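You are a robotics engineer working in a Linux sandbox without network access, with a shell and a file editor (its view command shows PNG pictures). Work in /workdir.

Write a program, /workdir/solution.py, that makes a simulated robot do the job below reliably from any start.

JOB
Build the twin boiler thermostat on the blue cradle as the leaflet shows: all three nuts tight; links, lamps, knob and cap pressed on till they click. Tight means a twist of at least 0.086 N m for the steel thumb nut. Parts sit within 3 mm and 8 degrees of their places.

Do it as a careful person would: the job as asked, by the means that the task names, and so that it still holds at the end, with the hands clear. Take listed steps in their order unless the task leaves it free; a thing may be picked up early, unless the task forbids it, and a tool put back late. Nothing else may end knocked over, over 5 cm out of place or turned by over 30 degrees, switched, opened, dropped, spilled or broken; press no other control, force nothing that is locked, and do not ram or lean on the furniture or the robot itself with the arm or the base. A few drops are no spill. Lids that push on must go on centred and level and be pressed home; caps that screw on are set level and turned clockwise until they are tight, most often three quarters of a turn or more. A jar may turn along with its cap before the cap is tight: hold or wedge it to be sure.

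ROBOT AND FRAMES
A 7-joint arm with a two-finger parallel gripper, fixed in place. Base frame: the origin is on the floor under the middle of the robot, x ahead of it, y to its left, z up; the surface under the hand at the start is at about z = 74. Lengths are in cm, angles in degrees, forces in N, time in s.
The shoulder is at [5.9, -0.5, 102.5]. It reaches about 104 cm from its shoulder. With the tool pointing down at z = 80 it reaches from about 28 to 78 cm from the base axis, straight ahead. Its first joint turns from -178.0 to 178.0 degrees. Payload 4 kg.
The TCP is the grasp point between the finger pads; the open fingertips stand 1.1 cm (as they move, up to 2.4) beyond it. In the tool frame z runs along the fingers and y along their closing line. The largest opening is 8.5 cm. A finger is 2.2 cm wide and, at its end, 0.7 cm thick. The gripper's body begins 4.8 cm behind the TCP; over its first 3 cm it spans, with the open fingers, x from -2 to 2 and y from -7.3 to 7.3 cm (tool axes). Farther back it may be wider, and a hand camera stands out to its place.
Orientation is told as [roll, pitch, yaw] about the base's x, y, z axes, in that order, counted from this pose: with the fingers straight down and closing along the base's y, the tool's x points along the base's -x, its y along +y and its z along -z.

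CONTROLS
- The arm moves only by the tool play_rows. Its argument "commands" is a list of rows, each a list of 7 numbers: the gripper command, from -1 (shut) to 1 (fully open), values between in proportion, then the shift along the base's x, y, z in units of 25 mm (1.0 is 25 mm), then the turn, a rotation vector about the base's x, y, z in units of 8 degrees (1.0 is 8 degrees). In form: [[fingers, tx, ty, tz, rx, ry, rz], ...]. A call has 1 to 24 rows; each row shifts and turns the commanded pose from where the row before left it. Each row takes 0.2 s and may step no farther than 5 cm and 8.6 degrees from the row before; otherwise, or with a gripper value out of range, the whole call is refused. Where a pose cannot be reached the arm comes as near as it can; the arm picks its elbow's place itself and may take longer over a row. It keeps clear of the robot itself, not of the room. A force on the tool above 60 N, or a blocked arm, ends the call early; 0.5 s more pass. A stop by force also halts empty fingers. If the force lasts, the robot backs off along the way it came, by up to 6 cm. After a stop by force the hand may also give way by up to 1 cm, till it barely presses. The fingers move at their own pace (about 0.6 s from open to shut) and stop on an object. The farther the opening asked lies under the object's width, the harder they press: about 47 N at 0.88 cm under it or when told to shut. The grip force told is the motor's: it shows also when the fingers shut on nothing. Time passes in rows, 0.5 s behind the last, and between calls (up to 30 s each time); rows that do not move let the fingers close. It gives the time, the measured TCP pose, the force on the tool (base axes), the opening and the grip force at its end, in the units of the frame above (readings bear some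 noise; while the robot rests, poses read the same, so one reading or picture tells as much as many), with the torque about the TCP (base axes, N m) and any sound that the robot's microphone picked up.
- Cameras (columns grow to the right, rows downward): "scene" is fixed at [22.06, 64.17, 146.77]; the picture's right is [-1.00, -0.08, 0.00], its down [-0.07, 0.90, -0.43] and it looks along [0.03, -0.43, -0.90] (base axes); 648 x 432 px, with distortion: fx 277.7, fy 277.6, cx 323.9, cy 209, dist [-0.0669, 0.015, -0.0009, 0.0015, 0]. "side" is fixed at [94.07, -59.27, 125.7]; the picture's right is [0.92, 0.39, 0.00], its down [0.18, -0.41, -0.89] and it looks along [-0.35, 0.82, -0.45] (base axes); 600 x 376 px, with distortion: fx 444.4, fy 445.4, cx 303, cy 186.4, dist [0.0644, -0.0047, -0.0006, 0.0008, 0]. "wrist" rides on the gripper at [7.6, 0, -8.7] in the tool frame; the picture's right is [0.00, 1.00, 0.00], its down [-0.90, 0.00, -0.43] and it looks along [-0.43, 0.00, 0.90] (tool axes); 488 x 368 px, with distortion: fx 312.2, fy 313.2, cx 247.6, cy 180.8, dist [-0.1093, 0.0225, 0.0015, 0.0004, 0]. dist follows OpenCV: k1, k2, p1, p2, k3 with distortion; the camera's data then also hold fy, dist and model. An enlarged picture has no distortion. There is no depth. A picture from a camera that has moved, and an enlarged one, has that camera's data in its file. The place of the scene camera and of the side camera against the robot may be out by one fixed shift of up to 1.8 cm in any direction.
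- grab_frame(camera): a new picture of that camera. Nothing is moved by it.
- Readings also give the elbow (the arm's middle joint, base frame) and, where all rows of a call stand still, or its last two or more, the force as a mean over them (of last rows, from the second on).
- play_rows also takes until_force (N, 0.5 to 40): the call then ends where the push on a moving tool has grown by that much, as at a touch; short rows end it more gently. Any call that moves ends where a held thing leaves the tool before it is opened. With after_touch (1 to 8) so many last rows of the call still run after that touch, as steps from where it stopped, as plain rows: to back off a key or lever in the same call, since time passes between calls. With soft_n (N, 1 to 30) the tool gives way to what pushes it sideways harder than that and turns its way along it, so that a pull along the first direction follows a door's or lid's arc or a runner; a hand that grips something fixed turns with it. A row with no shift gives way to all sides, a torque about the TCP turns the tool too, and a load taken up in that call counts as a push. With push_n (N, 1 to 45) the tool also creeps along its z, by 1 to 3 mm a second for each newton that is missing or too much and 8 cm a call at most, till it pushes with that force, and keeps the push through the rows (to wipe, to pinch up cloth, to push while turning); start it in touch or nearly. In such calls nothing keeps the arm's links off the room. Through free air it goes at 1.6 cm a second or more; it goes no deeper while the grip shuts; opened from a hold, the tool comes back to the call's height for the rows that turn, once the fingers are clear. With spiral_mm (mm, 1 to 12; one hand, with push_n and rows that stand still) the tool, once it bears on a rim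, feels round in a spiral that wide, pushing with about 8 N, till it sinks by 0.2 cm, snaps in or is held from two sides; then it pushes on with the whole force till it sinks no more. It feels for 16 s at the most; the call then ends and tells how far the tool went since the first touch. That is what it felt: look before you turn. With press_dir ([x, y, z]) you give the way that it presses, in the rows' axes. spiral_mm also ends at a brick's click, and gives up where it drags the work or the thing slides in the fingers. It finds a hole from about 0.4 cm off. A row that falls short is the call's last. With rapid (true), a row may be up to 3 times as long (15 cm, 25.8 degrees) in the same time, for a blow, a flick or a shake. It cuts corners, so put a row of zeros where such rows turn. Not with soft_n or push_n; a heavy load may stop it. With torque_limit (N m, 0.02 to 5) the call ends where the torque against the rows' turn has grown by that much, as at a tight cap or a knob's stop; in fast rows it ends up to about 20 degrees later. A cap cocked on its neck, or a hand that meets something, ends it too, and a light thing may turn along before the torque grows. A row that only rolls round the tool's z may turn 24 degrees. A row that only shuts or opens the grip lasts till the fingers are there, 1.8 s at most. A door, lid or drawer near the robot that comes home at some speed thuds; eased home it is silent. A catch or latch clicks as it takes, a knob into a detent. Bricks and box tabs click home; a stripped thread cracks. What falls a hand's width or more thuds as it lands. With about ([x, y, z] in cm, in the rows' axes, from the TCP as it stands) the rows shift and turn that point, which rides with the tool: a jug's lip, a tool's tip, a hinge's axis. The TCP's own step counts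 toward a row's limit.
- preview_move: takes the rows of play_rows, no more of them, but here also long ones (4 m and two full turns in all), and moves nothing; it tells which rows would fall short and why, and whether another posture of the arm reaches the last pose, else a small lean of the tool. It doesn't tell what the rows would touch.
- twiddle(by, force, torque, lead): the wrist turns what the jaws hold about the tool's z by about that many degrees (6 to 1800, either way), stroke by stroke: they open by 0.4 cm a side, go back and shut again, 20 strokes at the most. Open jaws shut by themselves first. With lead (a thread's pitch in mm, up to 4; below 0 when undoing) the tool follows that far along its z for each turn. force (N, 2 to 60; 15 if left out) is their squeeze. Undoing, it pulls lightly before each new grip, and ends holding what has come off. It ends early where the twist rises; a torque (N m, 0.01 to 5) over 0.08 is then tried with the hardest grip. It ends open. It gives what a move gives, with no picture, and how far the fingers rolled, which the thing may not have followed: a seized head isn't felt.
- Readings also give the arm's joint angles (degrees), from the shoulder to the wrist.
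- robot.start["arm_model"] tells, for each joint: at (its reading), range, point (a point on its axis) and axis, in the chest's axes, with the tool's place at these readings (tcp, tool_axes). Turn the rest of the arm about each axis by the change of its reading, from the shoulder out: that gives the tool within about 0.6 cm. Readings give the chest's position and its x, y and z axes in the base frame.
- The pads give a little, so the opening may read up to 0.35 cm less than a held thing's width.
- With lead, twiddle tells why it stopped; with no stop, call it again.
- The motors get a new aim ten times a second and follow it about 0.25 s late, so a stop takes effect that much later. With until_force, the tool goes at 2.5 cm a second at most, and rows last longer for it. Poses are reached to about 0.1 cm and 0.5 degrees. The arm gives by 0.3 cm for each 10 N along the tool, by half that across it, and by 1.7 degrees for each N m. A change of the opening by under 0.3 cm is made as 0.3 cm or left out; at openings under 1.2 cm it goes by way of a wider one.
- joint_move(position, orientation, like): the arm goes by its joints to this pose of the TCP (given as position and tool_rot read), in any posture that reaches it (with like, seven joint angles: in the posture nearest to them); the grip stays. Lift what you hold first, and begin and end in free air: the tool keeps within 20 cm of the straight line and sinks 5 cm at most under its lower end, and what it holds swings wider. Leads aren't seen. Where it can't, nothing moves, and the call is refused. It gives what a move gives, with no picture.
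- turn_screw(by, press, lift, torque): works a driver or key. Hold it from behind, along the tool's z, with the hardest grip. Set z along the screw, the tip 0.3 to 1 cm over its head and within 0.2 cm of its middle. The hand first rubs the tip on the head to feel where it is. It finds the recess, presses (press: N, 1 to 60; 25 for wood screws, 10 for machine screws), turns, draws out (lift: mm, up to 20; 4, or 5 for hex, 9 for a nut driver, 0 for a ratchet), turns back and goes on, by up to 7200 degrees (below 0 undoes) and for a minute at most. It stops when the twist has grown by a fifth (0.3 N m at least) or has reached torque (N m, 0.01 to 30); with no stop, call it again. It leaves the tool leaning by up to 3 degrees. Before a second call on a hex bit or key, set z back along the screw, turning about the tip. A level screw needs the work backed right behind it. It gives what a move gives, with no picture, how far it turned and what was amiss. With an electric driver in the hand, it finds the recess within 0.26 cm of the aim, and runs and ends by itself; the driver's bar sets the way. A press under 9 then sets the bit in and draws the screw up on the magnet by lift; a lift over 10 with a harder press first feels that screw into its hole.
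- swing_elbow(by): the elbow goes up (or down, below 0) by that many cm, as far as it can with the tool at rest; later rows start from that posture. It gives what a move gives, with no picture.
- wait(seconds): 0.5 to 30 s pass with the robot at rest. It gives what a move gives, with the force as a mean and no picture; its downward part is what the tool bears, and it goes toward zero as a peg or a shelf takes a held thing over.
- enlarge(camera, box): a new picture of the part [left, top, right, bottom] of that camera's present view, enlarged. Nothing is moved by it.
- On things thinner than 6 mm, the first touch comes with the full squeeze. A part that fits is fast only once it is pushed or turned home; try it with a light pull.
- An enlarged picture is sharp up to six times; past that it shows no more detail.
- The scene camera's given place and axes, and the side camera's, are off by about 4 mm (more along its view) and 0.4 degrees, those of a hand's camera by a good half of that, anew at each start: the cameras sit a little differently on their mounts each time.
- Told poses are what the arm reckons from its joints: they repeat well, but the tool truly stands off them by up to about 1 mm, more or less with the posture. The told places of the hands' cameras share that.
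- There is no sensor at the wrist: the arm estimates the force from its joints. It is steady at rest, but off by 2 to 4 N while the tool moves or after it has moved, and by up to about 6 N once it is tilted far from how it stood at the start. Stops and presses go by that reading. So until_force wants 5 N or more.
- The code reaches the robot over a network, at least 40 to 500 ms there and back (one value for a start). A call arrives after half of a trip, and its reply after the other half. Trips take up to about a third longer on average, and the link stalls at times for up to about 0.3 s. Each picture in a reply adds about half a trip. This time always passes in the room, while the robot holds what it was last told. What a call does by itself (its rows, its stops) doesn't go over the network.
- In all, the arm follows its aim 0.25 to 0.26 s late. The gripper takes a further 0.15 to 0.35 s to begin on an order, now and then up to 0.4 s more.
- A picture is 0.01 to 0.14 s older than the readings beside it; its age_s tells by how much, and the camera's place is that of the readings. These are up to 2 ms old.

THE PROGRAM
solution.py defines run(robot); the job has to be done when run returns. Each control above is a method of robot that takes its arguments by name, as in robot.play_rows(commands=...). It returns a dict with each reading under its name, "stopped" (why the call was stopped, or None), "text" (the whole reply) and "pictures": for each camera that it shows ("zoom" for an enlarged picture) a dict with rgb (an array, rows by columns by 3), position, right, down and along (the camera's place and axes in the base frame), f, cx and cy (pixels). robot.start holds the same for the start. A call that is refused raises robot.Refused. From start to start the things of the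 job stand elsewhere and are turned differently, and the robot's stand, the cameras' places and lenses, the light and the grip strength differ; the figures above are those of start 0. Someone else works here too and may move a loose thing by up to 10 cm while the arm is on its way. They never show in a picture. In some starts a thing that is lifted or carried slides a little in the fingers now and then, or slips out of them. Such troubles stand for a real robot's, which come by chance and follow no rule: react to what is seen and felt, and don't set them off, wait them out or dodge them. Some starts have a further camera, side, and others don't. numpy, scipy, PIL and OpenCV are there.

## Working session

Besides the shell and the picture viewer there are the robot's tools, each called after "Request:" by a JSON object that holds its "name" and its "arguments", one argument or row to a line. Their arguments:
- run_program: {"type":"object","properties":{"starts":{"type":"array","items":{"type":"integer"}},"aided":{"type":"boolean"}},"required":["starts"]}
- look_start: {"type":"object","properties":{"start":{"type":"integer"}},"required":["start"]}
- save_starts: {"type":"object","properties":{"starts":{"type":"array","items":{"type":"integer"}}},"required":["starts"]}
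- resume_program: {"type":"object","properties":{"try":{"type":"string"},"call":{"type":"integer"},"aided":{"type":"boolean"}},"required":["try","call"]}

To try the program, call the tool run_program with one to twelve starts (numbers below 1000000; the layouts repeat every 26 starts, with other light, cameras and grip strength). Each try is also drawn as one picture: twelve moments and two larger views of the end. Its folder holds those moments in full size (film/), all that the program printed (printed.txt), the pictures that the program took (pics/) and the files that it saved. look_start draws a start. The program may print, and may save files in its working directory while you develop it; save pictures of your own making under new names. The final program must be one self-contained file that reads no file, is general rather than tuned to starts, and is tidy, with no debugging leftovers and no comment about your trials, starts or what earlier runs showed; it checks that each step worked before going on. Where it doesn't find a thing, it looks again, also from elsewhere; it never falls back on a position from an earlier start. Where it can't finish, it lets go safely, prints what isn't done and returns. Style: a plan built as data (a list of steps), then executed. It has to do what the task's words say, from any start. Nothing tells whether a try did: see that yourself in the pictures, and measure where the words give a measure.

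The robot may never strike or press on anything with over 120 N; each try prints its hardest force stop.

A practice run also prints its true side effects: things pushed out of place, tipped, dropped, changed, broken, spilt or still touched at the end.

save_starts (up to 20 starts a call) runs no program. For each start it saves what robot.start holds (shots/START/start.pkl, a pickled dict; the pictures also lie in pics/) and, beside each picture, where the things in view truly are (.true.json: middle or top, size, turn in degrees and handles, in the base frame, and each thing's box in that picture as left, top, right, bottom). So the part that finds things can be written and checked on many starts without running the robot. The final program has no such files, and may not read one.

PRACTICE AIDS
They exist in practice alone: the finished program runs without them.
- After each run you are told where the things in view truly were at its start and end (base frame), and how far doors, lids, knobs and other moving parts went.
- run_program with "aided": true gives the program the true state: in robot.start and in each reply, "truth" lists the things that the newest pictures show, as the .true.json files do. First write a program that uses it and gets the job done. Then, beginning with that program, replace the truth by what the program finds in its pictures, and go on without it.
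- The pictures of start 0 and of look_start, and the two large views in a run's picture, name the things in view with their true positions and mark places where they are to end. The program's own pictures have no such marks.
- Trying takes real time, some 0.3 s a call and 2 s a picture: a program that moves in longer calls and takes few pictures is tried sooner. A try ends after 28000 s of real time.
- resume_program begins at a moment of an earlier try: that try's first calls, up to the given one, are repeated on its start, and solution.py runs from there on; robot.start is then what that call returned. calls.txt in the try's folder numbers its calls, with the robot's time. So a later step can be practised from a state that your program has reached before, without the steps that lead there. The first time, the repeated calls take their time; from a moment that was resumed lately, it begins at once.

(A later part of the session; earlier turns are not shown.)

```bash
cd /workdir; cat src/d_arm.py src/e_planning.py
```

```text
# ---------------------------------------------------------------------------------------------
# The arm
# ---------------------------------------------------------------------------------------------
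UPPER_ARM, FOREARM, HAND = 42.08, 31.44, 30.95
SHOULDER = np.array([6.0, 0.0, 102.5])
DOWN = turn(Y, 180)
OPEN = 8.5
STILL = np.zeros(6)


class Trouble(Exception):
    """Something did not go as it should; the step may be tried again."""


def camera_pose(picture):
    axes = np.array([picture["right"], picture["down"], picture["along"]]).T
    return pose(Rotation.from_matrix(axes).as_matrix(), picture["position"])


def tool_pose(reply):
    return pose(Rotation.from_euler("xyz", reply["tool_rot"], degrees=True).as_matrix(), reply["position"]) @ DOWN


def posture(T):
    """The arm's posture, with the elbow straight above, for one tool pose or for many.

    It gives the wrist's distance from the shoulder, the forearm's heading and pitch, and the
    three angles of the wrist.
    """
    x, y, z = np.moveaxis(T[..., :3, 3] - HAND * T[..., :3, 2] - SHOULDER, -1, 0)
    pan, span = np.arctan2(y, x), np.sqrt(x * x + y * y + z * z)
    bend = np.arccos(np.clip((span ** 2 + FOREARM ** 2 - UPPER_ARM ** 2) / (2 * span * FOREARM), -1, 1))
    pitch = np.arctan2(np.hypot(x, y), z) + bend
    outward = np.cos(pan)[..., None] * T[..., 0, :3] + np.sin(pan)[..., None] * T[..., 1, :3]
    side = np.cos(pan)[..., None] * T[..., 1, :3] - np.sin(pan)[..., None] * T[..., 0, :3]
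    under = np.cos(pitch)[..., None] * outward - np.sin(pitch)[..., None] * T[..., 2, :3]
    along = np.sin(pitch)[..., None] * outward + np.cos(pitch)[..., None] * T[..., 2, :3]
    angles = [pan, pitch, np.arctan2(side[..., 2], under[..., 2]), np.arccos(np.clip(along[..., 2], -1, 1)),
              np.arctan2(-along[..., 1], along[..., 0])]
    return span, np.degrees(np.stack(angles, -1))


def orientation(angles):
    pan, pitch, roll, bend, spin = angles
    return (turn(Z, pan) @ turn(Y, pitch) @ turn(Z, roll) @ turn(Y, bend) @ turn(Z, spin + 180))[:3, :3]


def strain(T):
    """Zero for easy postures, rising toward the arm's limits, and infinite beyond them."""
    span, angles = posture(T)
    roll, bend, spin = np.moveaxis(np.abs(angles[..., 2:]), -1, 0)
    nearness = np.stack([(span - 69) / 4.1, (36 - span) / 6, (roll - 60) / 60, (30 - bend) / 20,
                         (bend - 100) / 12, (spin - 135) / 30]).clip(0)
    return np.where(nearness.max(0) > 1, np.inf, (nearness ** 2).sum(0))


def supple(T, slack):
    """Whether the wrist's joints keep off their ends, but for that many degrees."""
    _, bend, spin = np.abs(posture(T)[1][2:])
    return bend < 112 + slack and spin < 165 + slack


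class Arm:
    """Moves the tool along poses, and keeps the last readings."""

    def __init__(self, robot):
        self.robot, self.reply = robot, robot.start
        self.aim, self.opening = self.tool, OPEN

    @property
    def tool(self):
        return tool_pose(self.reply)

    @property
    def width(self):
        return self.reply["width"]

    def call(self, control, **arguments):
        self.reply = getattr(self.robot, control)(**arguments)
        return self.reply

    def play(self, rows, openings=None, **options):
        """Plays rows of (shift, rotation vector), and tells why they were stopped, if they were."""
        fingers = np.clip(2 * np.array(openings or [self.opening] * len(rows)) / OPEN - 1, -1, 1)
        commands = np.c_[fingers, np.array(rows) / [2.5, 2.5, 2.5, 8, 8, 8]].tolist()
        for first in range(0, len(commands), 24):
            if self.call("play_rows", commands=commands[first:first + 24], **options)["stopped"]:
                self.aim = self.tool
                break
        return self.reply["stopped"]

    def follow(self, poses, stride=3.5, **options):
        rows = []
        for T in poses:
            leg = np.r_[T[:3, 3] - self.aim[:3, 3], turn_between(self.aim, T)]
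            count = int(max(norm(leg[:3]) / stride, norm(leg[3:]) / 8)) + 1
            rows += [leg / count] * count
            self.aim = T
        stopped = self.play(rows, **options)
        if not options:
            # The aim follows the readings, but for a share of what friction in the joints explains.
            lack, twist = self.aim[:3, 3] - self.tool[:3, 3], turn_between(self.tool, self.aim)
            self.aim = moved(spun(self.tool, twist * 0.3 / max(norm(twist), 0.45), self.tool[:3, 3]),
                             lack * 0.06 / max(norm(lack), 0.09))
        return stopped

    def grip(self, opening):
        opening = float(np.clip(opening, 0, OPEN))
        if opening != self.opening:
            self.opening = opening
            self.play([STILL] * 2)

    def unwind(self):
        """Brings the elbow back to the top, with the tool staying where it is."""
        pan, _, roll, bend, _ = posture(self.tool)[1]
        yaw = self.reply["tool_rot"][2]
        try:
            self.call("joint_move", position=self.reply["position"], orientation=self.reply["tool_rot"],
                      like=[pan, 30, 0, 90, roll, bend, wrap(yaw + 180 - pan)])
        except self.robot.Refused:
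            pass
        self.aim = self.tool

    def ease_off(self):
        """Rises till the hand hardly bears on anything."""
        for _ in range(3):
            if self.reply["wrist_force"][2] > 5:
                self.play([np.r_[0, 0, 0.028 * self.reply["wrist_force"][2], 0, 0, 0]])
        self.aim = self.tool

    def feel_in(self, width):
        """Feels round for the hole under a held thing and pushes it in; tells if the hole was felt."""
        self.play([STILL] * 3, push_n=12, spiral_mm=10 * width, press_dir=[0, 0, -1])
        guided = "two sides" in self.reply["text"]
        self.ease_off()
        return guided

    def drag(self, motions):
        """Comes down on what is just below, and takes it through level motions under a light push."""
        push = dict(push_n=8, press_dir=[0, 0, -1])
        if self.follow([moved(self.aim, -2 * Z)], 0.2, until_force=7):
            self.play([STILL] * 2, **push)
            self.follow([M @ self.aim for M in motions], 0.7, **push)
        self.aim = self.tool

    def push_home(self, depth, forces, stride=0.2):
        """Pushes down toward that depth with each force in turn, till something is heard to click."""
        floor, home = self.tool[2, 3] - depth, False
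        for force in forces:
            goal = moved(self.aim, (floor - self.aim[2, 3] - 0.6 - 0.04 * force) * Z)
            while not home and distance(self.aim, goal) > 0.05:
                leg = moved(self.aim, max(goal[2, 3] - self.aim[2, 3], -23.5 * stride) * Z)
                stopped = self.follow([leg], stride, until_force=force)
                home = "snap" in self.reply["text"] or "click" in self.reply["text"]
                if stopped:
                    break
            self.ease_off()
        return home

    def spin(self, width, sweep, strokes):
        """Turns a nut clockwise with so light a grip that the pads slip once it is tight."""
        roll = np.r_[0, 0, 0, 0, 0, sweep / 5]
        self.opening = width + 0.7
        self.play(([STILL] + [-roll] * 5 + [STILL] + [roll] * 5) * strokes,
                  ([width - 0.3] * 6 + [self.opening] * 6) * strokes)

    def tighten(self, sweep, torque, pitch):
        """Turns a nut on by a short stroke, and tells if the twist has reached that torque."""
        self.call("twiddle", by=sweep, force=15, torque=torque, lead=10 * pitch)
        self.aim = self.tool
        return "rose to the torque" in self.reply["text"]


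class Eye:
    """The camera on the hand."""

    def __init__(self, arm):
        self.arm, self.lens = arm, arm.robot.start["pictures"]["wrist"]
        self.mount = inv(arm.tool) @ camera_pose(self.lens)
        self.error, self.cast = np.eye(4), np.zeros(2)

    def shoot(self, box=(0, 0, 1, 1)):
        """A picture of a part of the view, given in shares of its width and height."""
        box = np.round(np.tile(self.lens["rgb"].shape[1::-1], 2) * box).astype(int)
        picture = self.arm.robot.enlarge(camera="wrist", box=box.tolist())["pictures"]["zoom"]
        return picture, self.arm.tool, self.arm.width

    def develop(self, shot, hold=None):
        picture, tool, width = shot
        cover = [(hand_shape(round(width, 1), with_wrist=False), tool)]
        cover += [(hold.thing.shape, tool @ inv(hold.grip))] if hold else []
        return Sight(picture, camera_pose(picture) @ self.error, cover, self.cast)

    def calibrate(self, shots):
        self.error = camera_error([(picture, tool) for picture, tool, _ in shots[:4]])
        self.cast = colour_cast(np.concatenate([picture["rgb"] for picture, _, _ in shots]))

    def look_at(self, shape, T, hold=None, margin=1.0):
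        """An enlarged picture of a shape."""
        seen = apply(inv(self.arm.tool @ self.mount @ self.error) @ T, shape.points)
        flat = seen[:, :2] / seen[:, 2:].clip(2)
        flat = flat / (1 + 0.1 * (flat ** 2).sum(1, keepdims=True).clip(0, 1))
        size = np.array(self.lens["rgb"].shape[1::-1])
        shares = ((self.lens["f"] * flat + [self.lens["cx"], self.lens["cy"]]) / size).clip(0, 1)
        half = np.clip((np.ptp(shares, axis=0) / 2 + margin * self.lens["f"] / seen[:, 2].mean() / size).max(), 0.12, 0.5)
        centre = ((shares.min(0) + shares.max(0)) / 2).clip(half, 1 - half)
        return self.develop(self.shoot(np.r_[centre - half, centre + half]), hold)

    def viewpoint(self, bearing, radius, height, lean):
        """The tool pose that has the camera there, leaning outward from straight down."""
        R = turn(Z, bearing + 180) @ turn(Y, angle(self.mount[:3, 2], Z) + lean) @ DOWN
        camera = apply(turn(Z, bearing), [radius, 0, 0]) + [*SHOULDER[:2], height]
        return moved(R, camera - apply(R, self.mount[:3, 3]))


# ---------------------------------------------------------------------------------------------
# Choosing grips, places to regrip, and routes
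# ---------------------------------------------------------------------------------------------
SPARE = 1.0          # how much wider than a thing the fingers open round it
REGRIP = 6.0         # the cost of putting a thing down to take it anew
Grips = namedtuple("Grips", "poses widths costs")


@functools.lru_cache(maxsize=None)
def swept_hand(width):
    """The room that the hand takes as it shuts on that width."""
    reach = shift(z=fingertip(width) - fingertip(width + SPARE))
    return Shape([s.placed(reach) for s in fingers(width + SPARE) + pads(width + SPARE)] + pads(width) + WRIST)


@functools.lru_cache(maxsize=None)
def feelers(shape):
    """A few points of the hand that stand for all of it in a quick test, the foremost first."""
    points = np.vstack([shape.points, shape.wire[shape.wire[:, 2] > -9]])
    points = points[np.argsort(-points[:, 2] - 0.7 * np.abs(points[:, 0]), kind="stable")]
    return points[spaced(points * np.where(points[:, 2:] > -2, 1, 0.4), 0.6, 170)].astype(np.float32)


def blocked(hand, poses, obstacles, room):
    """For many tool poses, a quick test of whether the hand runs into something."""
    hit = np.zeros(len(poses), bool)
    for shape, T in obstacles:
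        reach = shape.radius + 7 + 2 * (apply(T, shape.points)[:, 2].max() - TABLE)
        near = ~hit & (np.linalg.norm(poses[:, :3, 3] - apply(T, shape.middle), axis=1) < reach)
        if not near.any():
            continue
        points = apply((inv(T) @ poses[near]).astype(np.float32), feelers(hand))
        close = ((points > shape.low - room) & (points < shape.high + room)).all(-1)
        if close.any():
            close[close] = shape.distance(points[close]) < room
            hit[near] = close.any(1)
    return hit


def bites(face, tool, centre):
    """Places of the pad's tip (across, along) on a face, each with the cost of its hold."""
    axes = [np.linspace(a, b, int((b - a) / 0.12) + 1) for a, b in face]
    x, _, z = ((np.array(list(itertools.product(*axes))) - face.mean(1)) @ tool).T
    weight = ((centre - face.mean(1)) @ tool)[[0, 2]]
    for across in (0, -0.6, 0.6, -2, 2, -4, 4, -8, 8):
        band = np.abs(x - across) < 1.1
        for along in z[band].min() + np.array([0.4, 0.6, 0.8, 1.0, 1.3, 1.7, 2.2, 2.8, 3.4]) if band.any() else ():
            out_x, out_z = np.abs(x - across) - 0.61, z - along + 0.49
            depth = 0.49 - np.hypot(out_x.clip(0), out_z.clip(0)) - np.maximum(out_x, out_z).clip(None, 0)
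            if depth.max() > 0.3 and along < z[band].max() + 0.9:
                touch = np.c_[x, z][depth > 0]
                spread = 0.15 + norm(touch.std(0))
                yield across, along, (0.4 / depth.max() + 0.3 / spread + 0.25 * norm(touch.mean(0) - weight) / spread
                                      + abs(touch[:, 0].mean() - across))


@functools.lru_cache(maxsize=None)
def grips(name):
    """All ways to hold a thing, as tool poses in its frame; its twins give the rest."""
    found = []
    for axis, width, face in KINDS[name].pinches:
        closing, poses, costs = Y if axis is None else axis, [], []
        for tilt in range(-180, 180, 15):
            along = apply(turn(closing, tilt), -Z)
            tool = np.c_[np.cross(closing, along), closing, along]
            for across, depth, cost in bites(face, tool, mass_centre(name)):
                poses.append(pose(tool, face.mean(1) + tool @ [across, 0, depth - fingertip(width)]))
                costs.append(cost)
        for spin in range(0, 360 // len(twins(name)), 15 if axis is None else 180):
            middle = shift(*face.mean(1))
            turned = middle @ turn(Z, spin) @ inv(middle) @ np.array(poses)
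            free = ~blocked(hand_shape(width + 0.3), shift(z=TABLE) @ turned, [(SHAPES[name], shift(z=TABLE))], 0.03)
            found.append((turned[free], np.full(free.sum(), width), np.array(costs)[free]))
    return Grips(*map(np.concatenate, zip(*found)))


def efforts(name, held, at, obstacles, lean=None):
    """The cost, by twin and grip, of holding a thing at a pose; a seat allows the tool a given lean."""
    tools = (at @ twins(name))[:, None] @ held.poses
    tilt = np.degrees(np.arccos(np.clip(-tools[..., 2, 2], -1, 1)))
    cost = np.where(tilt < (lean or 76), (tilt / (lean / 2 if lean else 50)) ** 2, np.inf)
    for width in set(held.widths):
        hand, live = swept_hand(width), np.isfinite(cost) & (held.widths == width)
        poses = tools[live]
        extra = 2 * strain(poses)
        extra[(poses[:, 2, :3] @ hand.points.T).min(1, initial=9) + poses[:, 2, 3] < TABLE + 0.1] = np.inf
        free = np.isfinite(extra)
        extra[free] += np.where(blocked(hand, poses[free], obstacles, 0.08), np.inf, 0)
        cost[live] += extra
    return cost


def room(shape, T, obstacles, far=1.0):
    """The least room round a shape at a pose."""
    far = min(far, lowest(shape, T) - TABLE)
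    for obstacle in obstacles:
        far = gap((shape, T), obstacle, far) if far > 0 else far
< truncated lines 313-322 >
...urn np.inf
    return 3 * (0.4 - least)


def holders(thing, things):
    """The things in whose holes a thing stands, or on whose pins."""
    return [t for t in things if t is not thing and (t.built_in or t.name == "rack") and thing.pose[2, 2] > 0.9
            and gap((thing.shape, thing.pose), (t.shape, t.pose)) < -0.15]


def depth_in(thing, things):
    """How far a thing must rise to be free of its holders."""
    return max([0] + [t.pose[2, 3] + t.shape.high[2] - lowest(thing.shape, thing.pose) for t in holders(thing, things)])


def way_out(thing, things, tool=None, width=None):
    """The shifts that lift a thing to where nothing is over it, or None if it is shut in."""
    if holders(thing, things):
        return [(depth_in(thing, things) + 1.5) * thing.pose[:3, 2]]
    movers = [(thing.shape, thing.pose)] + ([] if tool is None else [(hand_shape(width), tool)])
    pairs = [(shape, T, other, min(gap((shape, T), other), 0.15) - 0.1) for shape, T in movers
             for other in bodies(things, [thing]) if gap((shape, moved(T, 3 * Z)), other, 6) < 6]
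    for far, bearing in [(0, 0)] + list(itertools.product((1, 2, 3.5), range(0, 360, 45))):
        aside = apply(turn(Z, bearing), [far, 0, 0.5])
        if all(gap((shape, moved(T, by)), other) > least for shape, T, other, least in pairs
               for by in [aside / 2] + [aside + rise * Z for rise in (0, 0.5, 1, 2, 3, 4, 5, 6)]):
            return [0.5 * Z, aside, aside + Z]
    return None


class Place(namedtuple("Place", "spot stroke lean holder sweep drop toll", defaults=[None, None, 0, 0.0, 0.0])):
    """Where to put a thing: on the bench or on a holder.

    The stroke is how far above its spot the thing starts to meet what is there, and it may fall
    by the drop. The tool may lean by so much, and must be free to turn the thing by the sweep.
    """

    @property
    def pose(self):
        return self.holder.pose @ self.spot if self.holder else self.spot


def stations(thing, things):
    """Free places on the bench and in the rack where a thing can be let go."""
    name, shape, others = thing.name, thing.shape, bodies(things, [thing])

    def toll(T):
        return sum(2.0 * same_side_up(name, T, before) + 4.0 * (distance(T, before) < 3 and angle(T[:3, 2], before[:3, 2]) < 20)
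                   for before in thing.put_down)

    grid = np.array([(x, y, TABLE + 0.15) for x in range(-20, 90, 2) for y in range(-30, 90, 2)], float)
    free = np.min([s.distance(apply(inv(T), grid)) for s, T in others] + [inland(grid, things) - 3], axis=0)
    worth = (np.minimum(free, shape.radius + 6) - 0.12 * np.abs(np.linalg.norm((grid - SHOULDER)[:, :2], axis=1) - 56)
             - 0.03 * np.linalg.norm(grid - thing.middle, axis=1))
    grid = grid[np.argsort(-worth)]
    places = []
    for (x, y, _), rest in itertools.product(grid[spaced(grid, 5, 6 if shape.radius > 8 else 2)], rests(name)):
        period = 360 // len(twins(name)) if abs(rest.pose[2, 2]) > 0.99 else 360
        for yaw in range(0, period, 15 if shape.radius > 8 else 30):
            T = turn(Z, yaw) @ rest.pose
            T = moved(T, [x, y, TABLE] - apply(T, shape.middle) * [1, 1, 0])
            if (min(gap((shape, T), other, 1.5) for other in others) > 1.2
                    and inland(apply(T, shape.points[::4]), things).min() > 4):
                places.append(Place(T, 0.0, drop=min(0.02 * rest.steadiness, 0.5), toll=1 + 15 / rest.steadiness + toll(T)))
    for rack in (t for t in things if t.name == "rack"):
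        for x, z in RACK_HOLES.get(name, ()):
            for yaw in range(0, 360 // len(twins(name)), 90):
                spot = shift(x, 0, z) @ turn(Z, yaw)
                if room(shape, rack.pose @ shift(z=0.5) @ spot, bodies(things, [thing, rack])) > 0.3:
                    places.append(Place(spot, rack.shape.high[2] - lowest(shape, spot), holder=rack, drop=0.3, toll=toll(rack.pose @ spot)))
    return places


class Prospects:
    """Where a thing can go next on its way to a seat, and what each grip is worth for that."""

    def __init__(self, thing, things, seat, detours):
        self.thing, self.obstacles, self.grips = thing, bodies(things, [thing]), grips(thing.name)
        self.places = [seat] * bool(seat) + detours
        self.costs = np.array([self.efforts(place, place.drop, place is seat or place.holder) for place in self.places])
        self.costs = self.costs.reshape(-1, len(self.grips.costs))
        self.onward = tolls = np.array([place.toll for place in self.places])
        if seat and detours:
            taking = np.array([self.efforts(place, 0.0, True) for place in detours]) + self.grips.costs
            self.onward = np.r_[0, np.full(len(detours), np.inf)]
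            for _ in range(4):
                self.onward[1:] = REGRIP + tolls[1:] + (taking + self.worth()).min(1)

    def efforts(self, place, drop, crowded):
        obstacles = self.obstacles if crowded else []
        return efforts(self.thing.name, self.grips, shift(z=drop) @ place.pose, obstacles, place.lean).min(0)

    def worth(self):
        return (self.costs + self.onward[:, None]).min(0, initial=np.inf)

    def best_place(self, grip, width, hints=None, drop=0.0):
        """The cheapest place for the thing held like this, as (cost, place, the thing's pose there).

        The thing may be let go higher than its place allows by the drop.
        """
        name, held = self.thing.name, Grips(grip[None], np.array([width]), None)
        hints = self.onward if hints is None else hints + self.onward
        best, tries = (np.inf, None, None), 0
        for k in np.argsort(hints):
            place = self.places[k]
            if hints[k] >= best[0] or tries > 12:
                break
            above = shift(z=place.drop + drop)
            costs = efforts(name, held, above @ place.pose, [], place.lean and place.lean + 10)[:, 0] + self.onward[k]
            for twin in np.argsort(costs):
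                if costs[twin] < best[0]:
                    T, tries = place.pose @ twins(name)[twin], tries + 0.25
                    tools = [above @ T @ turn(Z, -a) @ grip for a in range(0, place.sweep + 1, 50)]
                    cost = costs[twin] + max(crowding(tool, width, self.obstacles, place.stroke + 1.5) + strain(tool)
                                             for tool in tools)
                    best = min(best, (cost, place, T), key=lambda option: option[0])
        return best

    def best_grip(self, stroke, shunned=()):
        """The cheapest way to take the thing, as (cost, grip, width)."""
        thing, held = self.thing, self.grips
        now = efforts(thing.name, held, thing.pose, self.obstacles) + held.costs
        hopes = now + self.worth()
        best, verdicts, checks = (np.inf, None, None), {}, 0
        for twin, g in zip(*np.unravel_index(np.argsort(hopes, axis=None)[:6000], hopes.shape)):
            if hopes[twin, g] >= best[0] - 0.2 or checks > (150 if np.isfinite(best[0]) else 1500):
                break
            grip, width = twins(thing.name)[twin] @ held.poses[g], held.widths[g]
            if verdicts.get(g) == np.inf or any(norm(turn_between(thing.pose @ grip, T)) < 12 for T in shunned):
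                continue
            cost, checks = now[twin, g] + crowding(thing.pose @ grip, width, self.obstacles, stroke), checks + 1
            if cost < best[0] and g not in verdicts:
                fits = gap((hand_shape(width + 0.3), grip), (thing.shape, np.eye(4))) > 0.03
                verdicts[g] = self.best_place(grip, width, self.costs[:, g])[0] if fits else np.inf
            if cost < best[0]:
                best = min(best, (cost + verdicts[g], grip, width), key=lambda option: option[0])
        return best


def fingertip_holds(thing, opening, obstacles):
    """Poses in which both fingertips bear on a thing's top, over its foot; the easiest come first."""
    hand, shape, T = hand_shape(opening), thing.shape, thing.pose
    corners, centre = apply(T, shape.points), apply(T, mass_centre(thing.name))
    foot = cv2.convexHull(corners[corners[:, 2] < corners[:, 2].min() + 0.45, :2].astype(np.float32))
    points = apply(T, shape.skin[0][shape.skin[1] @ T[2, :3] > 0.9])
    inside = np.array([cv2.pointPolygonTest(foot, (x, y), True) for x, y, _ in points])
    costs = 0.1 * np.linalg.norm(points - centre, axis=1) - 3 * inside.clip(None, 1 + opening / 4)
    order = [k for k in np.argsort(costs) if inside[k] > opening / 4 - 0.3]
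    order = [order[i] for i in spaced(points[order], 0.2 + shape.radius / 8, 8)]
    tools, pains = [], []
    for tilt, bearing, spin in itertools.product(range(0, 61, 10), range(0, 360, 15), range(0, 360, 180 if opening else 45)):
        R = turn(Z, bearing) @ turn(Y, tilt) @ DOWN @ turn(Z, spin)
        tips = apply(R, hand.points)
        tips = tips[tips[:, 2] < tips[:, 2].min() + 0.05]
        for k in order:
            if not opening or shape.distance(apply(inv(T), tips - tips.mean(0) + points[k] - 0.3 * Z)).max() < -0.2:
                tools.append(moved(R, points[k] - tips.mean(0)))
                pains.append(costs[k] + (tilt / 40) ** 2 + 0.3 * bool(spin % 180))
    tools = np.array(tools).reshape(-1, 4, 4)
    pains = pains + 2 * strain(tools) + strain(shift(z=2) @ tools)
    tools = tools[np.argsort(pains)[:np.isfinite(pains).sum()]]
    return tools[~blocked(hand, tools, obstacles, 0.15) & ~blocked(hand, shift(z=0.3) @ tools, [(shape, T)], 0.05)]


def hardship(name, T, obstacles, tries=0):
    """The cost of taking a thing at a pose, by the quick test or by so many exact ones.

    Where it cannot be taken, the cost falls toward the middle of the arm's reach.
    """
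    held = grips(name)
    costs = efforts(name, held, T, obstacles) + held.costs
    best = zip(*np.unravel_index(np.argsort(costs, axis=None)[:tries], costs.shape))
    exact = [costs[twin, g] + crowding(T @ twins(name)[twin] @ held.poses[g], held.widths[g], obstacles, 1.5)
             for twin, g in best if np.isfinite(costs[twin, g])]
    return min(*(exact or [costs.min()]), 30 + abs(norm(T[:3, 3] - SHOULDER) - 65) / 2)


def slides(thing, things, curls):
    """The free ways for a thing to slide, straight or turning by so many degrees a cm; each is its motions, a cm apart."""
    shape, T = thing.shape, moved(thing.pose, 0.1 * Z)
    floors = [(other, min(gap((shape, T), other), 0.5) - 0.15) for other in bodies(things, [thing])]
    for curl, bearing in itertools.product(curls, range(0, 360, 20)):
        way = [np.eye(4)]
        for far in range(1, 25):
            motion = moved(spun(np.eye(4), curl * far * Z, thing.middle), apply(turn(Z, bearing), far * X))
            if (inland(apply(motion, thing.middle), things) < min(5, inland(thing.middle, things))
                    or any(gap((shape, motion @ T), other) < least for other, least in floors)):
                break
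            way = way + [motion]
            if far in (3, 5, 8, 11, 15, 19, 24):
                yield way, curl


def best_drag(thing, things):
    """How to slide a thing to where it is easier to take: the opening, the tool's pose and the motions."""
    name, obstacles = thing.name, bodies(things, [thing])
    opening = 4.0 if thing.shape.radius > 8 and len(fingertip_holds(thing, 4.0, obstacles)) else 0.0
    hand, holds = hand_shape(opening), fingertip_holds(thing, opening, obstacles)

    def cost(way, curl, tries=0):
        ends = [way[-1], way[int(0.8 * (len(way) - 1))]]
        been = sum(distance(T, ends[0] @ thing.pose) + norm(turn_between(T, ends[0] @ thing.pose)) / 3 < 2.5
                   for T in thing.dragged_from)
        return (max(hardship(name, M @ thing.pose, obstacles, tries) for M in ends)
                + len(way) * (0.15 + 0.05 * abs(curl)) + 3 * been)

    options = [(cost(*slide), slide) for slide in slides(thing, things, (0, -1.5, 1.5, -3, 3) if opening else (0,))]
    best = (hardship(name, thing.pose, obstacles, 10) + 3, None)
    for hope, (way, curl) in sorted(options, key=lambda option: option[0])[:60]:
        if hope >= best[0]:
            break
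        motions, tools = way[::-2] + [shift(z=3) @ M for M in (way[0], way[-1])], holds
        for M in motions:
            tools = tools[np.isfinite(strain(M @ tools))]
            tools = tools[~blocked(hand, M @ tools, obstacles, 0.15)]
        for tool in tools[:12]:
            if (gap((hand, moved(tool, 0.3 * Z)), (thing.shape, thing.pose)) > 0.1
                    and all(room(hand, M @ tool, obstacles) > 0.15 for M in motions)):
                best = min(best, (cost(way, curl, 10), (opening, tool, way)), key=lambda option: option[0])
                break
    return best[1]


def wrist_path(poses):
    """Tool poses, a row apart, that take the wrist and its joints evenly through the given poses."""
    def coordinates(T):
        x, y, z = T[:3, 3] - HAND * T[:3, 2] - SHOULDER
        return np.r_[np.hypot(x, y), z, posture(T)[1]]

    path = []
    for A, B in zip(poses, poses[1:]):
        a, b = coordinates(A), coordinates(B)
        count = int(max(norm(A[:3, 3] - B[:3, 3]) / 3, np.abs(a - b).max() / 7)) + 1
        for radius, z, *angles in np.linspace(a, b, count + 1)[1:-1]:
            R = orientation(angles)
            path.append(pose(R, SHOULDER + apply(turn(Z, angles[0]), [radius, 0, z]) + HAND * R[:, 2]))
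        path.append(B)
    return path


def raised(T, height):
    """The tool pose with its TCP at least that high, drawn in and set upright as far as the arm asks."""
    T = moved(T, max(height - T[2, 3], 0) * Z)
    for _ in range(20):
        wrist = T[:3, 3] - HAND * T[:3, 2] - SHOULDER
        beyond = norm(wrist[:2]) - np.sqrt(max(72.5 ** 2 - wrist[2] ** 2, 30 ** 2))
        near = moved(T, -max(beyond, 0) * unit(wrist * [1, 1, 0]))
        if supple(near, 0):
            break
        T = spun(T, 0.12 * swing(T[:3, 2], -Z), T[:3, 3])
    return near


def route(start, goal, movers, obstacles):
    """A clear way for the tool, as low as may be. Movers are (shape, pose on the tool) pairs."""
    def margin(T):
        return min(room(shape, T @ on_tool, obstacles, 2.0) for shape, on_tool in movers)

    def drawn_in(T, by):
        return moved(T, -by * unit((T[:3, 3] - SHOULDER) * [1, 1, 0]))

    def need(T, most):
        return min([2.0] + [min(m, most) - 0.1 + 0.15 * norm(T[:2, 3] - end[:2, 3]) for end, m in ends])

    ends = [(T, margin(T)) for T in (start, goal)]
    heights = TABLE + np.array([0, 12, 15, 18, 21, 24, 28, 33])
    for most, inward, height in itertools.product((2.0, 0.5, 0.15), (0, 6, 14), heights):
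        high = [raised(T, height) for T in (start, goal)]
        path = wrist_path([start, high[0], *(drawn_in(T, inward) for T in high if inward), high[1], goal])
        if (most < 0.2 or all(supple(T, 4) for T in path)) and all(margin(T) >= need(T, most) for T in path):
            return path
    raise Trouble("there is no clear way for the hand")
```

```bash
cd /workdir; sed -n '/^def room/,/^def holders/p' src/e_planning.py; cat src/f_plan.py src/g_senses.py src/h_handling.py
```

```text
def room(shape, T, obstacles, far=1.0):
    """The least room round a shape at a pose."""
    far = min(far, lowest(shape, T) - TABLE)
    for obstacle in obstacles:
        far = gap((shape, T), obstacle, far) if far > 0 else far
    return far


def crowding(tool, width, obstacles, stroke):
    """The exact cost of what stands near the hand, as it comes along its axis and leaves upward."""
    least = 0.4
    for T in (tool, tool @ shift(z=-1.5), tool @ shift(z=-4), moved(tool, 1.5 * Z), moved(tool, stroke * Z)):
        least = room(swept_hand(width), T, obstacles, least)
        if least < 0.08 or not np.isfinite(strain(T)):
            return np.inf
    return 3 * (0.4 - least)


def holders(thing, things):


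# ---------------------------------------------------------------------------------------------
# The leaflet's steps. A seat is a part's pose on its holder; the stroke is how far above the
# seat the two begin to meet.
# ---------------------------------------------------------------------------------------------
Step = namedtuple("Step", "label part holder seat stroke finish")
PLAN = [
    Step("back plate", "plate", "cradle", shift(0, 0, 6.2), 0.7, "set"),
    Step("left sleeve", "sleeve", "back plate", shift(-2.9, 0, -4.228), 5.2, "set"),
    Step("right sleeve", "sleeve", "back plate", shift(2.9, 0, -4.228), 5.2, "set"),
    Step("left gland", "gland", "back plate", shift(-9.235, 0, 0.972) @ turn(Z, 180), 1.45, "set"),
    Step("right gland", "gland", "back plate", shift(9.235, 0, 0.972), 1.45, "set"),
    Step("left terminal block", "terminal", "back plate", shift(-7.54, 0, 0.972), 0.55, "set"),
    Step("right terminal block", "terminal", "back plate", shift(7.54, 0, 0.972), 0.55, "set"),
    Step("left link", "link", "left terminal block", shift(0, 0, 1.8), 0.8, "press"),
    Step("right link", "link", "right terminal block", shift(0, 0, 1.8), 0.8, "press"),
    Step("control thermostat", "control", "back plate", shift(-2.9, 0, 1.852), 4.95, "set"),
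    Step("safety limiter", "limiter", "back plate", shift(2.9, 0, 1.852), 4.95, "set"),
    Step("clamp bar", "bar", "back plate", shift(0, 0, 4.452), 3.45, "set"),
    Step("middle nut", "nut", "back plate", shift(0, 0, 5.242), 0.87, "screw"),
    Step("hood", "hood", "back plate", shift(0, 0, 0.972), 6.95, "set"),
    Step("left nut", "nut", "hood", shift(-5.71, 0, 5.6), 0.83, "screw"),
    Step("right nut", "nut", "hood", shift(5.71, 0, 5.6), 0.83, "screw"),
    Step("green lamp", "green lamp", "hood", shift(-8.2, 0, 5.6), 1.07, "press"),
    Step("red lamp", "red lamp", "hood", shift(8.2, 0, 5.6), 1.07, "press"),
    Step("knob", "knob", "hood", shift(-2.9, 0, 5.7), 1.25, "press"),
    Step("reset cap", "cap", "hood", shift(2.9, 0, 5.7), 1.15, "press"),
]
LEAN = {"set": 50, "press": 20, "screw": 5}


# ---------------------------------------------------------------------------------------------
# Keeping track of the bench
# ---------------------------------------------------------------------------------------------
SURVEY = [(8, 55, -10), (42, 55, -10), (76, 55, -10), (80, 72, 5), (55, 72, 5), (28, 72, 5), (2, 72, 5)]
TILES = [(0, 0, 1, 1), (0, 0.03, 0.575, 0.6), (0.425, 0.03, 1, 0.6)]
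Hold = namedtuple("Hold", "thing grip width")


class Lookout:
    """Knows where the things are, moves the hand clear of them, and looks for those that are lost."""

    def __init__(self, robot):
        self.arm = Arm(robot)
        self.eye = Eye(self.arm)
        self.things, self.hold, self.lost, self.mirages = [], None, None, []

    def others(self, *things):
        return bodies(self.things, things + (self.hold[:1] if self.hold else ()))

    def loose(self, name=None):
        return [t for t in self.things if t.kind.pinches and not t.built_in and name in (None, t.name)]

    def lose(self, thing, near):
        self.things.remove(thing)
        self.hold, self.lost = None, near

    def check_hold(self):
        if self.hold and self.arm.width < self.hold.width - 0.42:
            thing = self.hold.thing
            self.lose(thing, self.arm.tool[:3, 3])
            raise Trouble(f"the {thing.name} slipped out of the fingers")

    def travel(self, goal):
        arm = self.arm
        if distance(arm.aim, goal) < 0.3 and norm(turn_between(arm.aim, goal)) < 1:
            return
        movers = [(hand_shape(round(max(arm.opening, arm.width), 1)), np.eye(4))]
        movers += [(self.hold.thing.shape, inv(self.hold.grip))] if self.hold else []
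        stopped = arm.follow(route(arm.aim, goal, movers, self.others()))
        self.check_hold()
        if stopped or distance(arm.tool, goal) > 1 or norm(turn_between(arm.tool, goal)) > 3:
            arm.follow([raised(arm.aim, TABLE + 28)])
            arm.unwind()
            self.check_hold()
            raise Trouble(f"the arm did not arrive ({stopped or 'out of reach'})")

    def look_down(self, point, height):
        """Takes the camera that far above a point, or as near to there as the arm reaches."""
        x, y, _ = point - SHOULDER
        views = [(lean, self.eye.viewpoint(heading([x, y]), np.hypot(x, y) - 2 - height * np.tan(np.radians(lean)),
                                           point[2] + height, lean)) for lean in range(-30, 40, 5)]
        self.travel(raised(min(views, key=lambda view: (view[0] / 15) ** 2 + min(2 * strain(view[1]), 9))[1], 0))
        self.arm.grip(OPEN)

    def survey(self, aside=0):
        """Looks over the whole bench, from viewpoints that far aside of the usual ones, and takes stock."""
        shots = []
        for bearing, radius, lean in SURVEY:
            self.travel(self.eye.viewpoint(bearing + aside, radius, TABLE + 44, lean))
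            self.arm.grip(OPEN)
            shots += [self.eye.shoot(box) for box in TILES]
        first = not self.things
        if first:
            self.eye.calibrate(shots[::len(TILES)])
        sights = [self.eye.develop(shot) for shot in shots]
        self.things = self.things or [find_bench(sights[::len(TILES)])]
        self.take_stock(sights, first)

    def look_round(self):
        """Takes stock near where something was lost."""
        self.look_down(np.r_[self.lost[:2], TABLE], 38)
        self.lost = None
        self.take_stock([self.eye.develop(self.eye.shoot(box)) for box in TILES])

    def take_stock(self, sights, first=False):
        """Drops the things that aren't where they were, and adds the missing ones that show."""
        for thing in self.loose():
            views = best_views(thing.shape, thing.pose, sights)
            fit = fit_pose(thing.shape, thing.pose, views, Leeway([0.15] * 3 + [0.5] * 3), self.others(thing))
            if fit.shown > 0.6 and fit.quality < FOUND + 0.1:
                self.things.remove(thing)
        for thing, sight in itertools.product(self.things, sights):
            strike_off(sight, thing)
        for fallen, (name, kind) in itertools.product([False] * first + [True], KINDS.items()):
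            for _ in range(kind.count - sum(t.name == name for t in self.things)):
                matches = [Thing(name, fit.pose) for fit in find(name, sights, self.things, fallen) if fit.quality > FOUND]
                matches = [t for t in matches if not any(m.name == name and norm(m.middle - t.middle) < 2 for m in self.mirages)]
                if not matches:
                    break
                thing = matches[0]
                self.place_model(thing, thing.pose, next((t.pose for t in self.things if t.name == "tray"), thing.pose))
                thing.examined = not fallen and thing.pose[2, 2] > 0.9
                self.things.append(thing)
                for sight in sights:
                    strike_off(sight, thing)

    def place_model(self, thing, T, model):
        """Takes over a measured pose, laid level if it nearly is, and turned like the model."""
        level = levelled(thing.name, T, [t for t in self.things if t is not thing])
        thing.pose = like(thing.name, T if level is None else level, model)
        return level is not None

    def relocate(self, thing):
        """Measures a loose thing anew from where the hand is, and tells if it is there."""
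        sight, others = self.eye.look_at(thing.shape, thing.pose, margin=1.5), self.others(thing)
        lean = 1.0 if levelled(thing.name, thing.pose, self.things) is not None else 4.0
        fit = find_pose(thing.shape, thing.pose, [sight], Leeway([0.35, 0.35, 0.2, lean, lean, 5]), others)
        if fit.quality < 0.45 or fit.support < 0.4:
            return False
        if self.place_model(thing, fit.pose, thing.pose):
            flat = fit_pose(thing.shape, thing.pose, [sight], Leeway([0.3, 0.3, 0.03, 0.02, 0.02, 3]), others)
            thing.pose = like(thing.name, flat.pose, thing.pose)
        return True

    def examine(self, thing):
        """Looks at a loose thing from above, to tell which way it lies."""
        self.look_down(thing.middle, 24 + 0.5 * thing.shape.radius)
        sight, rest = self.eye.look_at(thing.shape, thing.pose, margin=3), [t for t in self.things if t is not thing]
        for other in rest:
            strike_off(sight, other)
        matches = find(thing.name, [sight], rest, True, thing.middle)
        if not matches or matches[0].quality < FOUND:
            self.mirages.append(thing)
            self.lose(thing, thing.middle)
            raise Trouble(f"the {thing.name} is not where it was")
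        self.place_model(thing, matches[0].pose, thing.pose)
        thing.examined = True

    def measure_hold(self):
        """Measures how the thing lies in the fingers: as it was taken, slid along them, or swung round."""
        thing, grip, width = self.hold
        tool, others = self.arm.tool, self.others()
        T, axes = tool @ inv(grip), tool[:3, :3]
        sideways = 0.03 + 0.4 * max(abs(tool[2, 0]), abs((thing.pose @ grip)[2, 0]))
        sight, slide = self.eye.look_at(thing.shape, T, margin=1.5), Leeway([sideways, 0.05, 0.5, 1, 8, 2], axes)
        fit = fit_pose(thing.shape, T, [sight], Leeway([0.05, 0.05, 0.07, 0.5, 1, 1], axes), others)
        for swings in ([0], range(-60, 61, 20)):
            for swung in (spun(T, a * axes[:, 1], apply(tool, (fingertip(width) - 0.5) * Z)) for a in swings):
                slid = find_pose(thing.shape, swung, [sight], slide, others)
                fit = slid if slid.support > fit.support + 0.08 else fit
            if fit.support > 0.5:
                break
        self.hold = Hold(thing, inv(fit.pose) @ tool, width)

    def measure_holder(self, holder, lookouts):
        """Measures what a thing is to go on, from postures like the one in which it will be put there."""
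        group = [t for t in self.things if t.built_in] if holder.built_in else [holder]
        main = next(t for name in ("hood", "plate", "cradle", holder.name) for t in group if t.name == name)
        stages = [(main, group, [0.2, 0.2, 0.02, 0.05, 0.05, 0.5]), (holder, [holder], [0.05, 0.05, 0.02, 0.2, 0.2, 1])]
        stages, views = stages[:1 + (holder is not main)], []
        for tool in lookouts:
            self.travel(tool)
            views.append([self.eye.look_at(body.shape, body.pose, self.hold) for body, _, _ in stages])
        for (body, moving, leeway), sights in zip(stages, zip(*views)):
            fit = (find_pose if body is main else fit_pose)(body.shape, body.pose, sights, Leeway(leeway), self.others(body))
            if body is main and fit.support < 0.35:
                raise Trouble(f"the {body.name} does not show where it should")
            change = fit.pose @ inv(body.pose)
            for thing in moving:
                thing.pose = change @ thing.pose

    def inspect(self, thing, rise=0.0):
        """Checks that a thing that was let go sits in its place, or at most that much higher; tells by how much."""
        halfway, leeway = moved(thing.pose, rise / 2 * Z), Leeway([0.08, 0.08, 0.04 + rise / 2, 1, 1, 2])
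        sights = []
        for again in (False, True):
            if again:
                self.look_down(thing.middle, 18 + thing.shape.radius)
            sights.append(self.eye.look_at(thing.shape, thing.pose))
            fit = find_pose(thing.shape, halfway, sights, leeway, self.others(thing))
            off = apply(fit.pose, thing.shape.middle) - thing.middle
            if fit.support > 0.45 and norm(off[:2]) < 0.28 and off[2] < rise + 0.25 and angle(fit.pose[:3, 2], Z) < 6:
                return off[2]
        thing.examined = self.relocate(thing)
        if not thing.examined:
            self.lose(thing, thing.middle)
        raise Trouble(f"the {thing.name} does not sit in its place")


# ---------------------------------------------------------------------------------------------
# Taking things and putting them down
# ---------------------------------------------------------------------------------------------
DROP = 0.25          # how far above its place a thing may be let go


class Handler(Lookout):
    """Brings loose things to a seat or out of the way."""

    def choose_grip(self, thing, seat, things):
        """The grip and its width with which to take a thing from among these things, if there is one."""
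        if way_out(thing, things) is None or hardship(thing.name, thing.pose, bodies(things, [thing])) >= 30:
            return None, None
        choice, rise = (np.inf,), depth_in(thing, things) + 1.5
        if seat:
            choice = Prospects(thing, things, seat, []).best_grip(rise, thing.shunned)
        if choice[0] > REGRIP + 3:
            choice = Prospects(thing, things, seat, stations(thing, things)).best_grip(rise, thing.shunned)
        return choice[1:]

    def make_room(self, thing, seat):
        """Does something about a thing that cannot be taken as it lies."""
        if thing.shunned:
            thing.shunned = []
            return
        neighbours = [(gap((thing.shape, thing.pose), (t.shape, t.pose), 6), t) for t in self.loose() if t is not thing]
        neighbours = [t for space, t in sorted(neighbours, key=lambda pair: pair[0]) if space < 6]
        for gone in [[t] for t in neighbours] + [neighbours] * (len(neighbours) > 1):
            if self.choose_grip(thing, seat, [t for t in self.things if t not in gone])[0] is not None:
                for other in gone:
                    if self.choose_grip(other, None, self.things)[0] is not None:
                        self.carry(other, None)
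                        return
        self.drag(thing)

    def drag(self, thing):
        """Slides a thing under the fingertips to where it is easier to take."""
        arm, plan = self.arm, best_drag(thing, self.things)
        if plan is None:
            raise Trouble(f"the {thing.name} cannot be taken where it lies")
        opening, tool, way = plan
        planned, arm.opening, thing.examined = thing.pose, max(opening, 3.0), False
        self.travel(raised(tool, tool[2, 3] + 5))
        if self.relocate(thing) and distance(thing.pose, planned) < 1:
            arm.grip(opening)
            self.travel(moved(tool, thing.pose[:3, 3] - planned[:3, 3] + 1.2 * Z))
            hold = inv(thing.pose) @ arm.aim
            thing.dragged_from.append(thing.pose)
            arm.drag(way[1:])
            thing.pose = moved(arm.aim @ inv(hold), (thing.pose - arm.aim @ inv(hold))[2, 3] * Z)
            arm.follow([moved(arm.aim, 3 * Z)])

    def line_up(self, thing, seat):
        """Brings the open fingers over a thing, and gives the grip and its width."""
        for attempt in range(7):
            if not thing.examined:
                self.examine(thing)
            grip, width = self.choose_grip(thing, seat, self.things)
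            if grip is None:
                self.make_room(thing, seat)
                continue
            planned, self.arm.opening = thing.pose @ grip, width + SPARE
            self.travel(planned @ shift(z=-5))
            if not self.relocate(thing):
                thing.examined, thing.shunned = False, thing.shunned + [planned] * attempt
            elif (distance(thing.pose @ grip, planned) < 1.0
                  and np.isfinite(crowding(thing.pose @ grip, width, self.others(thing), 1.5))):
                return grip, width
        raise Trouble(f"no way is found to take the {thing.name}")

    def take(self, thing, seat):
        """Takes hold of a thing in a way that suits the seat, and lifts it."""
        arm, (grip, width) = self.arm, self.line_up(thing, seat)
        tool = thing.pose @ grip
        arm.follow([tool @ shift(z=-2.5)])
        met = arm.follow([tool], stride=0.5, until_force=9)
        if not met:
            arm.grip(width - 0.9)
        if met or abs(arm.width - width + 0.05) > 0.3:
            empty = arm.width < width - 0.7
            arm.grip(width + SPARE)
            self.back_off()
            if empty and thing.shunned:
                self.mirages.append(thing)
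                self.lose(thing, thing.middle)
            thing.examined, thing.shunned = False, thing.shunned + [tool]
            raise Trouble(f"the fingers did not close on the {thing.name} as they should")
        self.hold = Hold(thing, grip @ shift(*(inv(tool) @ arm.tool)[:3, 3] * [1, 0, 1]), width)
        thing.shunned = []
        arm.follow([moved(tool, by) for by in way_out(thing, self.things, tool, width) or [1.5 * Z]], stride=1.0)
        self.check_hold()

    def choose_place(self, seat):
        """The place to which the held thing goes next, and its pose there: at worst, back where it was."""
        thing, grip, width = self.hold
        if seat:
            cost, place, T = Prospects(thing, self.things, seat, []).best_place(grip, width, drop=DROP)
            if cost < REGRIP + 3:
                return place, T
        for goal in [seat] * bool(seat) + [None]:
            _, place, T = Prospects(thing, self.things, goal, stations(thing, self.things)).best_place(grip, width, drop=DROP)
            if place:
                return place, T
        return Place(thing.pose, depth_in(thing, self.things)), thing.pose

    def bring(self, seat):
        """Carries the held thing over the seat, or over a place on the way to it, and lines it up."""
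        thing = self.hold.thing
        for _ in range(3):
            place, T = self.choose_place(seat)
            hover, twin = moved(T, (place.stroke + 1.5) * Z) @ self.hold.grip, inv(place.pose) @ T
            if place.holder:
                aside = [raised(moved(hover, 8 * s * T[:3, 1] + Z), 0) for s in BOTH]
                self.measure_holder(place.holder, aside if thing.shape.radius > 8 else [hover])
            self.travel(hover)
            self.measure_hold()
            T = place.pose @ twin
            if np.isfinite(crowding(moved(T, (place.drop + DROP) * Z) @ self.hold.grip, self.hold.width, self.others(), place.stroke)):
                break
        for height, stride in ((1.2, 1.0), (0.35, 0.5)):
            self.arm.follow([moved(T, (place.stroke + height) * Z) @ self.hold.grip], stride)
            self.check_hold()
        return place, T

    def height_over(self, T):
        return (self.arm.tool @ inv(self.hold.grip))[2, 3] - T[2, 3]

    def lower(self, T, stroke):
        """Lowers the held thing till it touches, and tells how far above the pose T it has stopped."""
        arm = self.arm
        for height, stride in [(stroke - 0.7, 0.15), (0.3, 0.5)] * bool(stroke > 2) + [(-0.6, 0.15)]:
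            if self.height_over(T) > height + 0.1:
                if arm.follow([moved(arm.aim, (height - self.height_over(T)) * Z)], stride, until_force=7):
                    break
        self.check_hold()
        return self.height_over(T)

    def insert(self, T, stroke, proud):
        """Lowers the held thing to about that far above the pose T, feeling its way in if it catches."""
        left = self.lower(T, stroke)
        for _ in range(3):
            if left < proud:
                return
            guided = self.arm.feel_in(0.2)
            before, left = left, self.lower(T, stroke)
            if guided and left < proud + 0.15:
                return
            if left > before - 0.1:
                break
        self.arm.follow([moved(self.arm.aim, (stroke + 1.5 - left) * Z)], stride=1.0)
        raise Trouble(f"the {self.hold.thing.name} stops {left:.1f} cm above its place")

    def let_go(self, T):
        thing, _, width = self.hold
        self.arm.grip(width + 0.7)
        thing.pose, self.hold = T, None

    def back_off(self):
        self.arm.follow([self.arm.tool @ shift(z=-5)], stride=1.5)

    def carry(self, thing, seat):
        """Takes a thing over its seat, by way of other places if it has to be taken anew; with no seat, aside."""
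        for _ in range(4):
            if not self.hold:
                self.take(thing, seat)
            place, T = self.bring(seat)
            if place is seat:
                return T
            self.insert(T, place.stroke, 0.6 if place.holder else 2.0)
            self.let_go(T)
            self.back_off()
            thing.put_down.append(T)
            if seat is None:
                return T
        raise Trouble(f"the {thing.name} could not be turned the right way")
```

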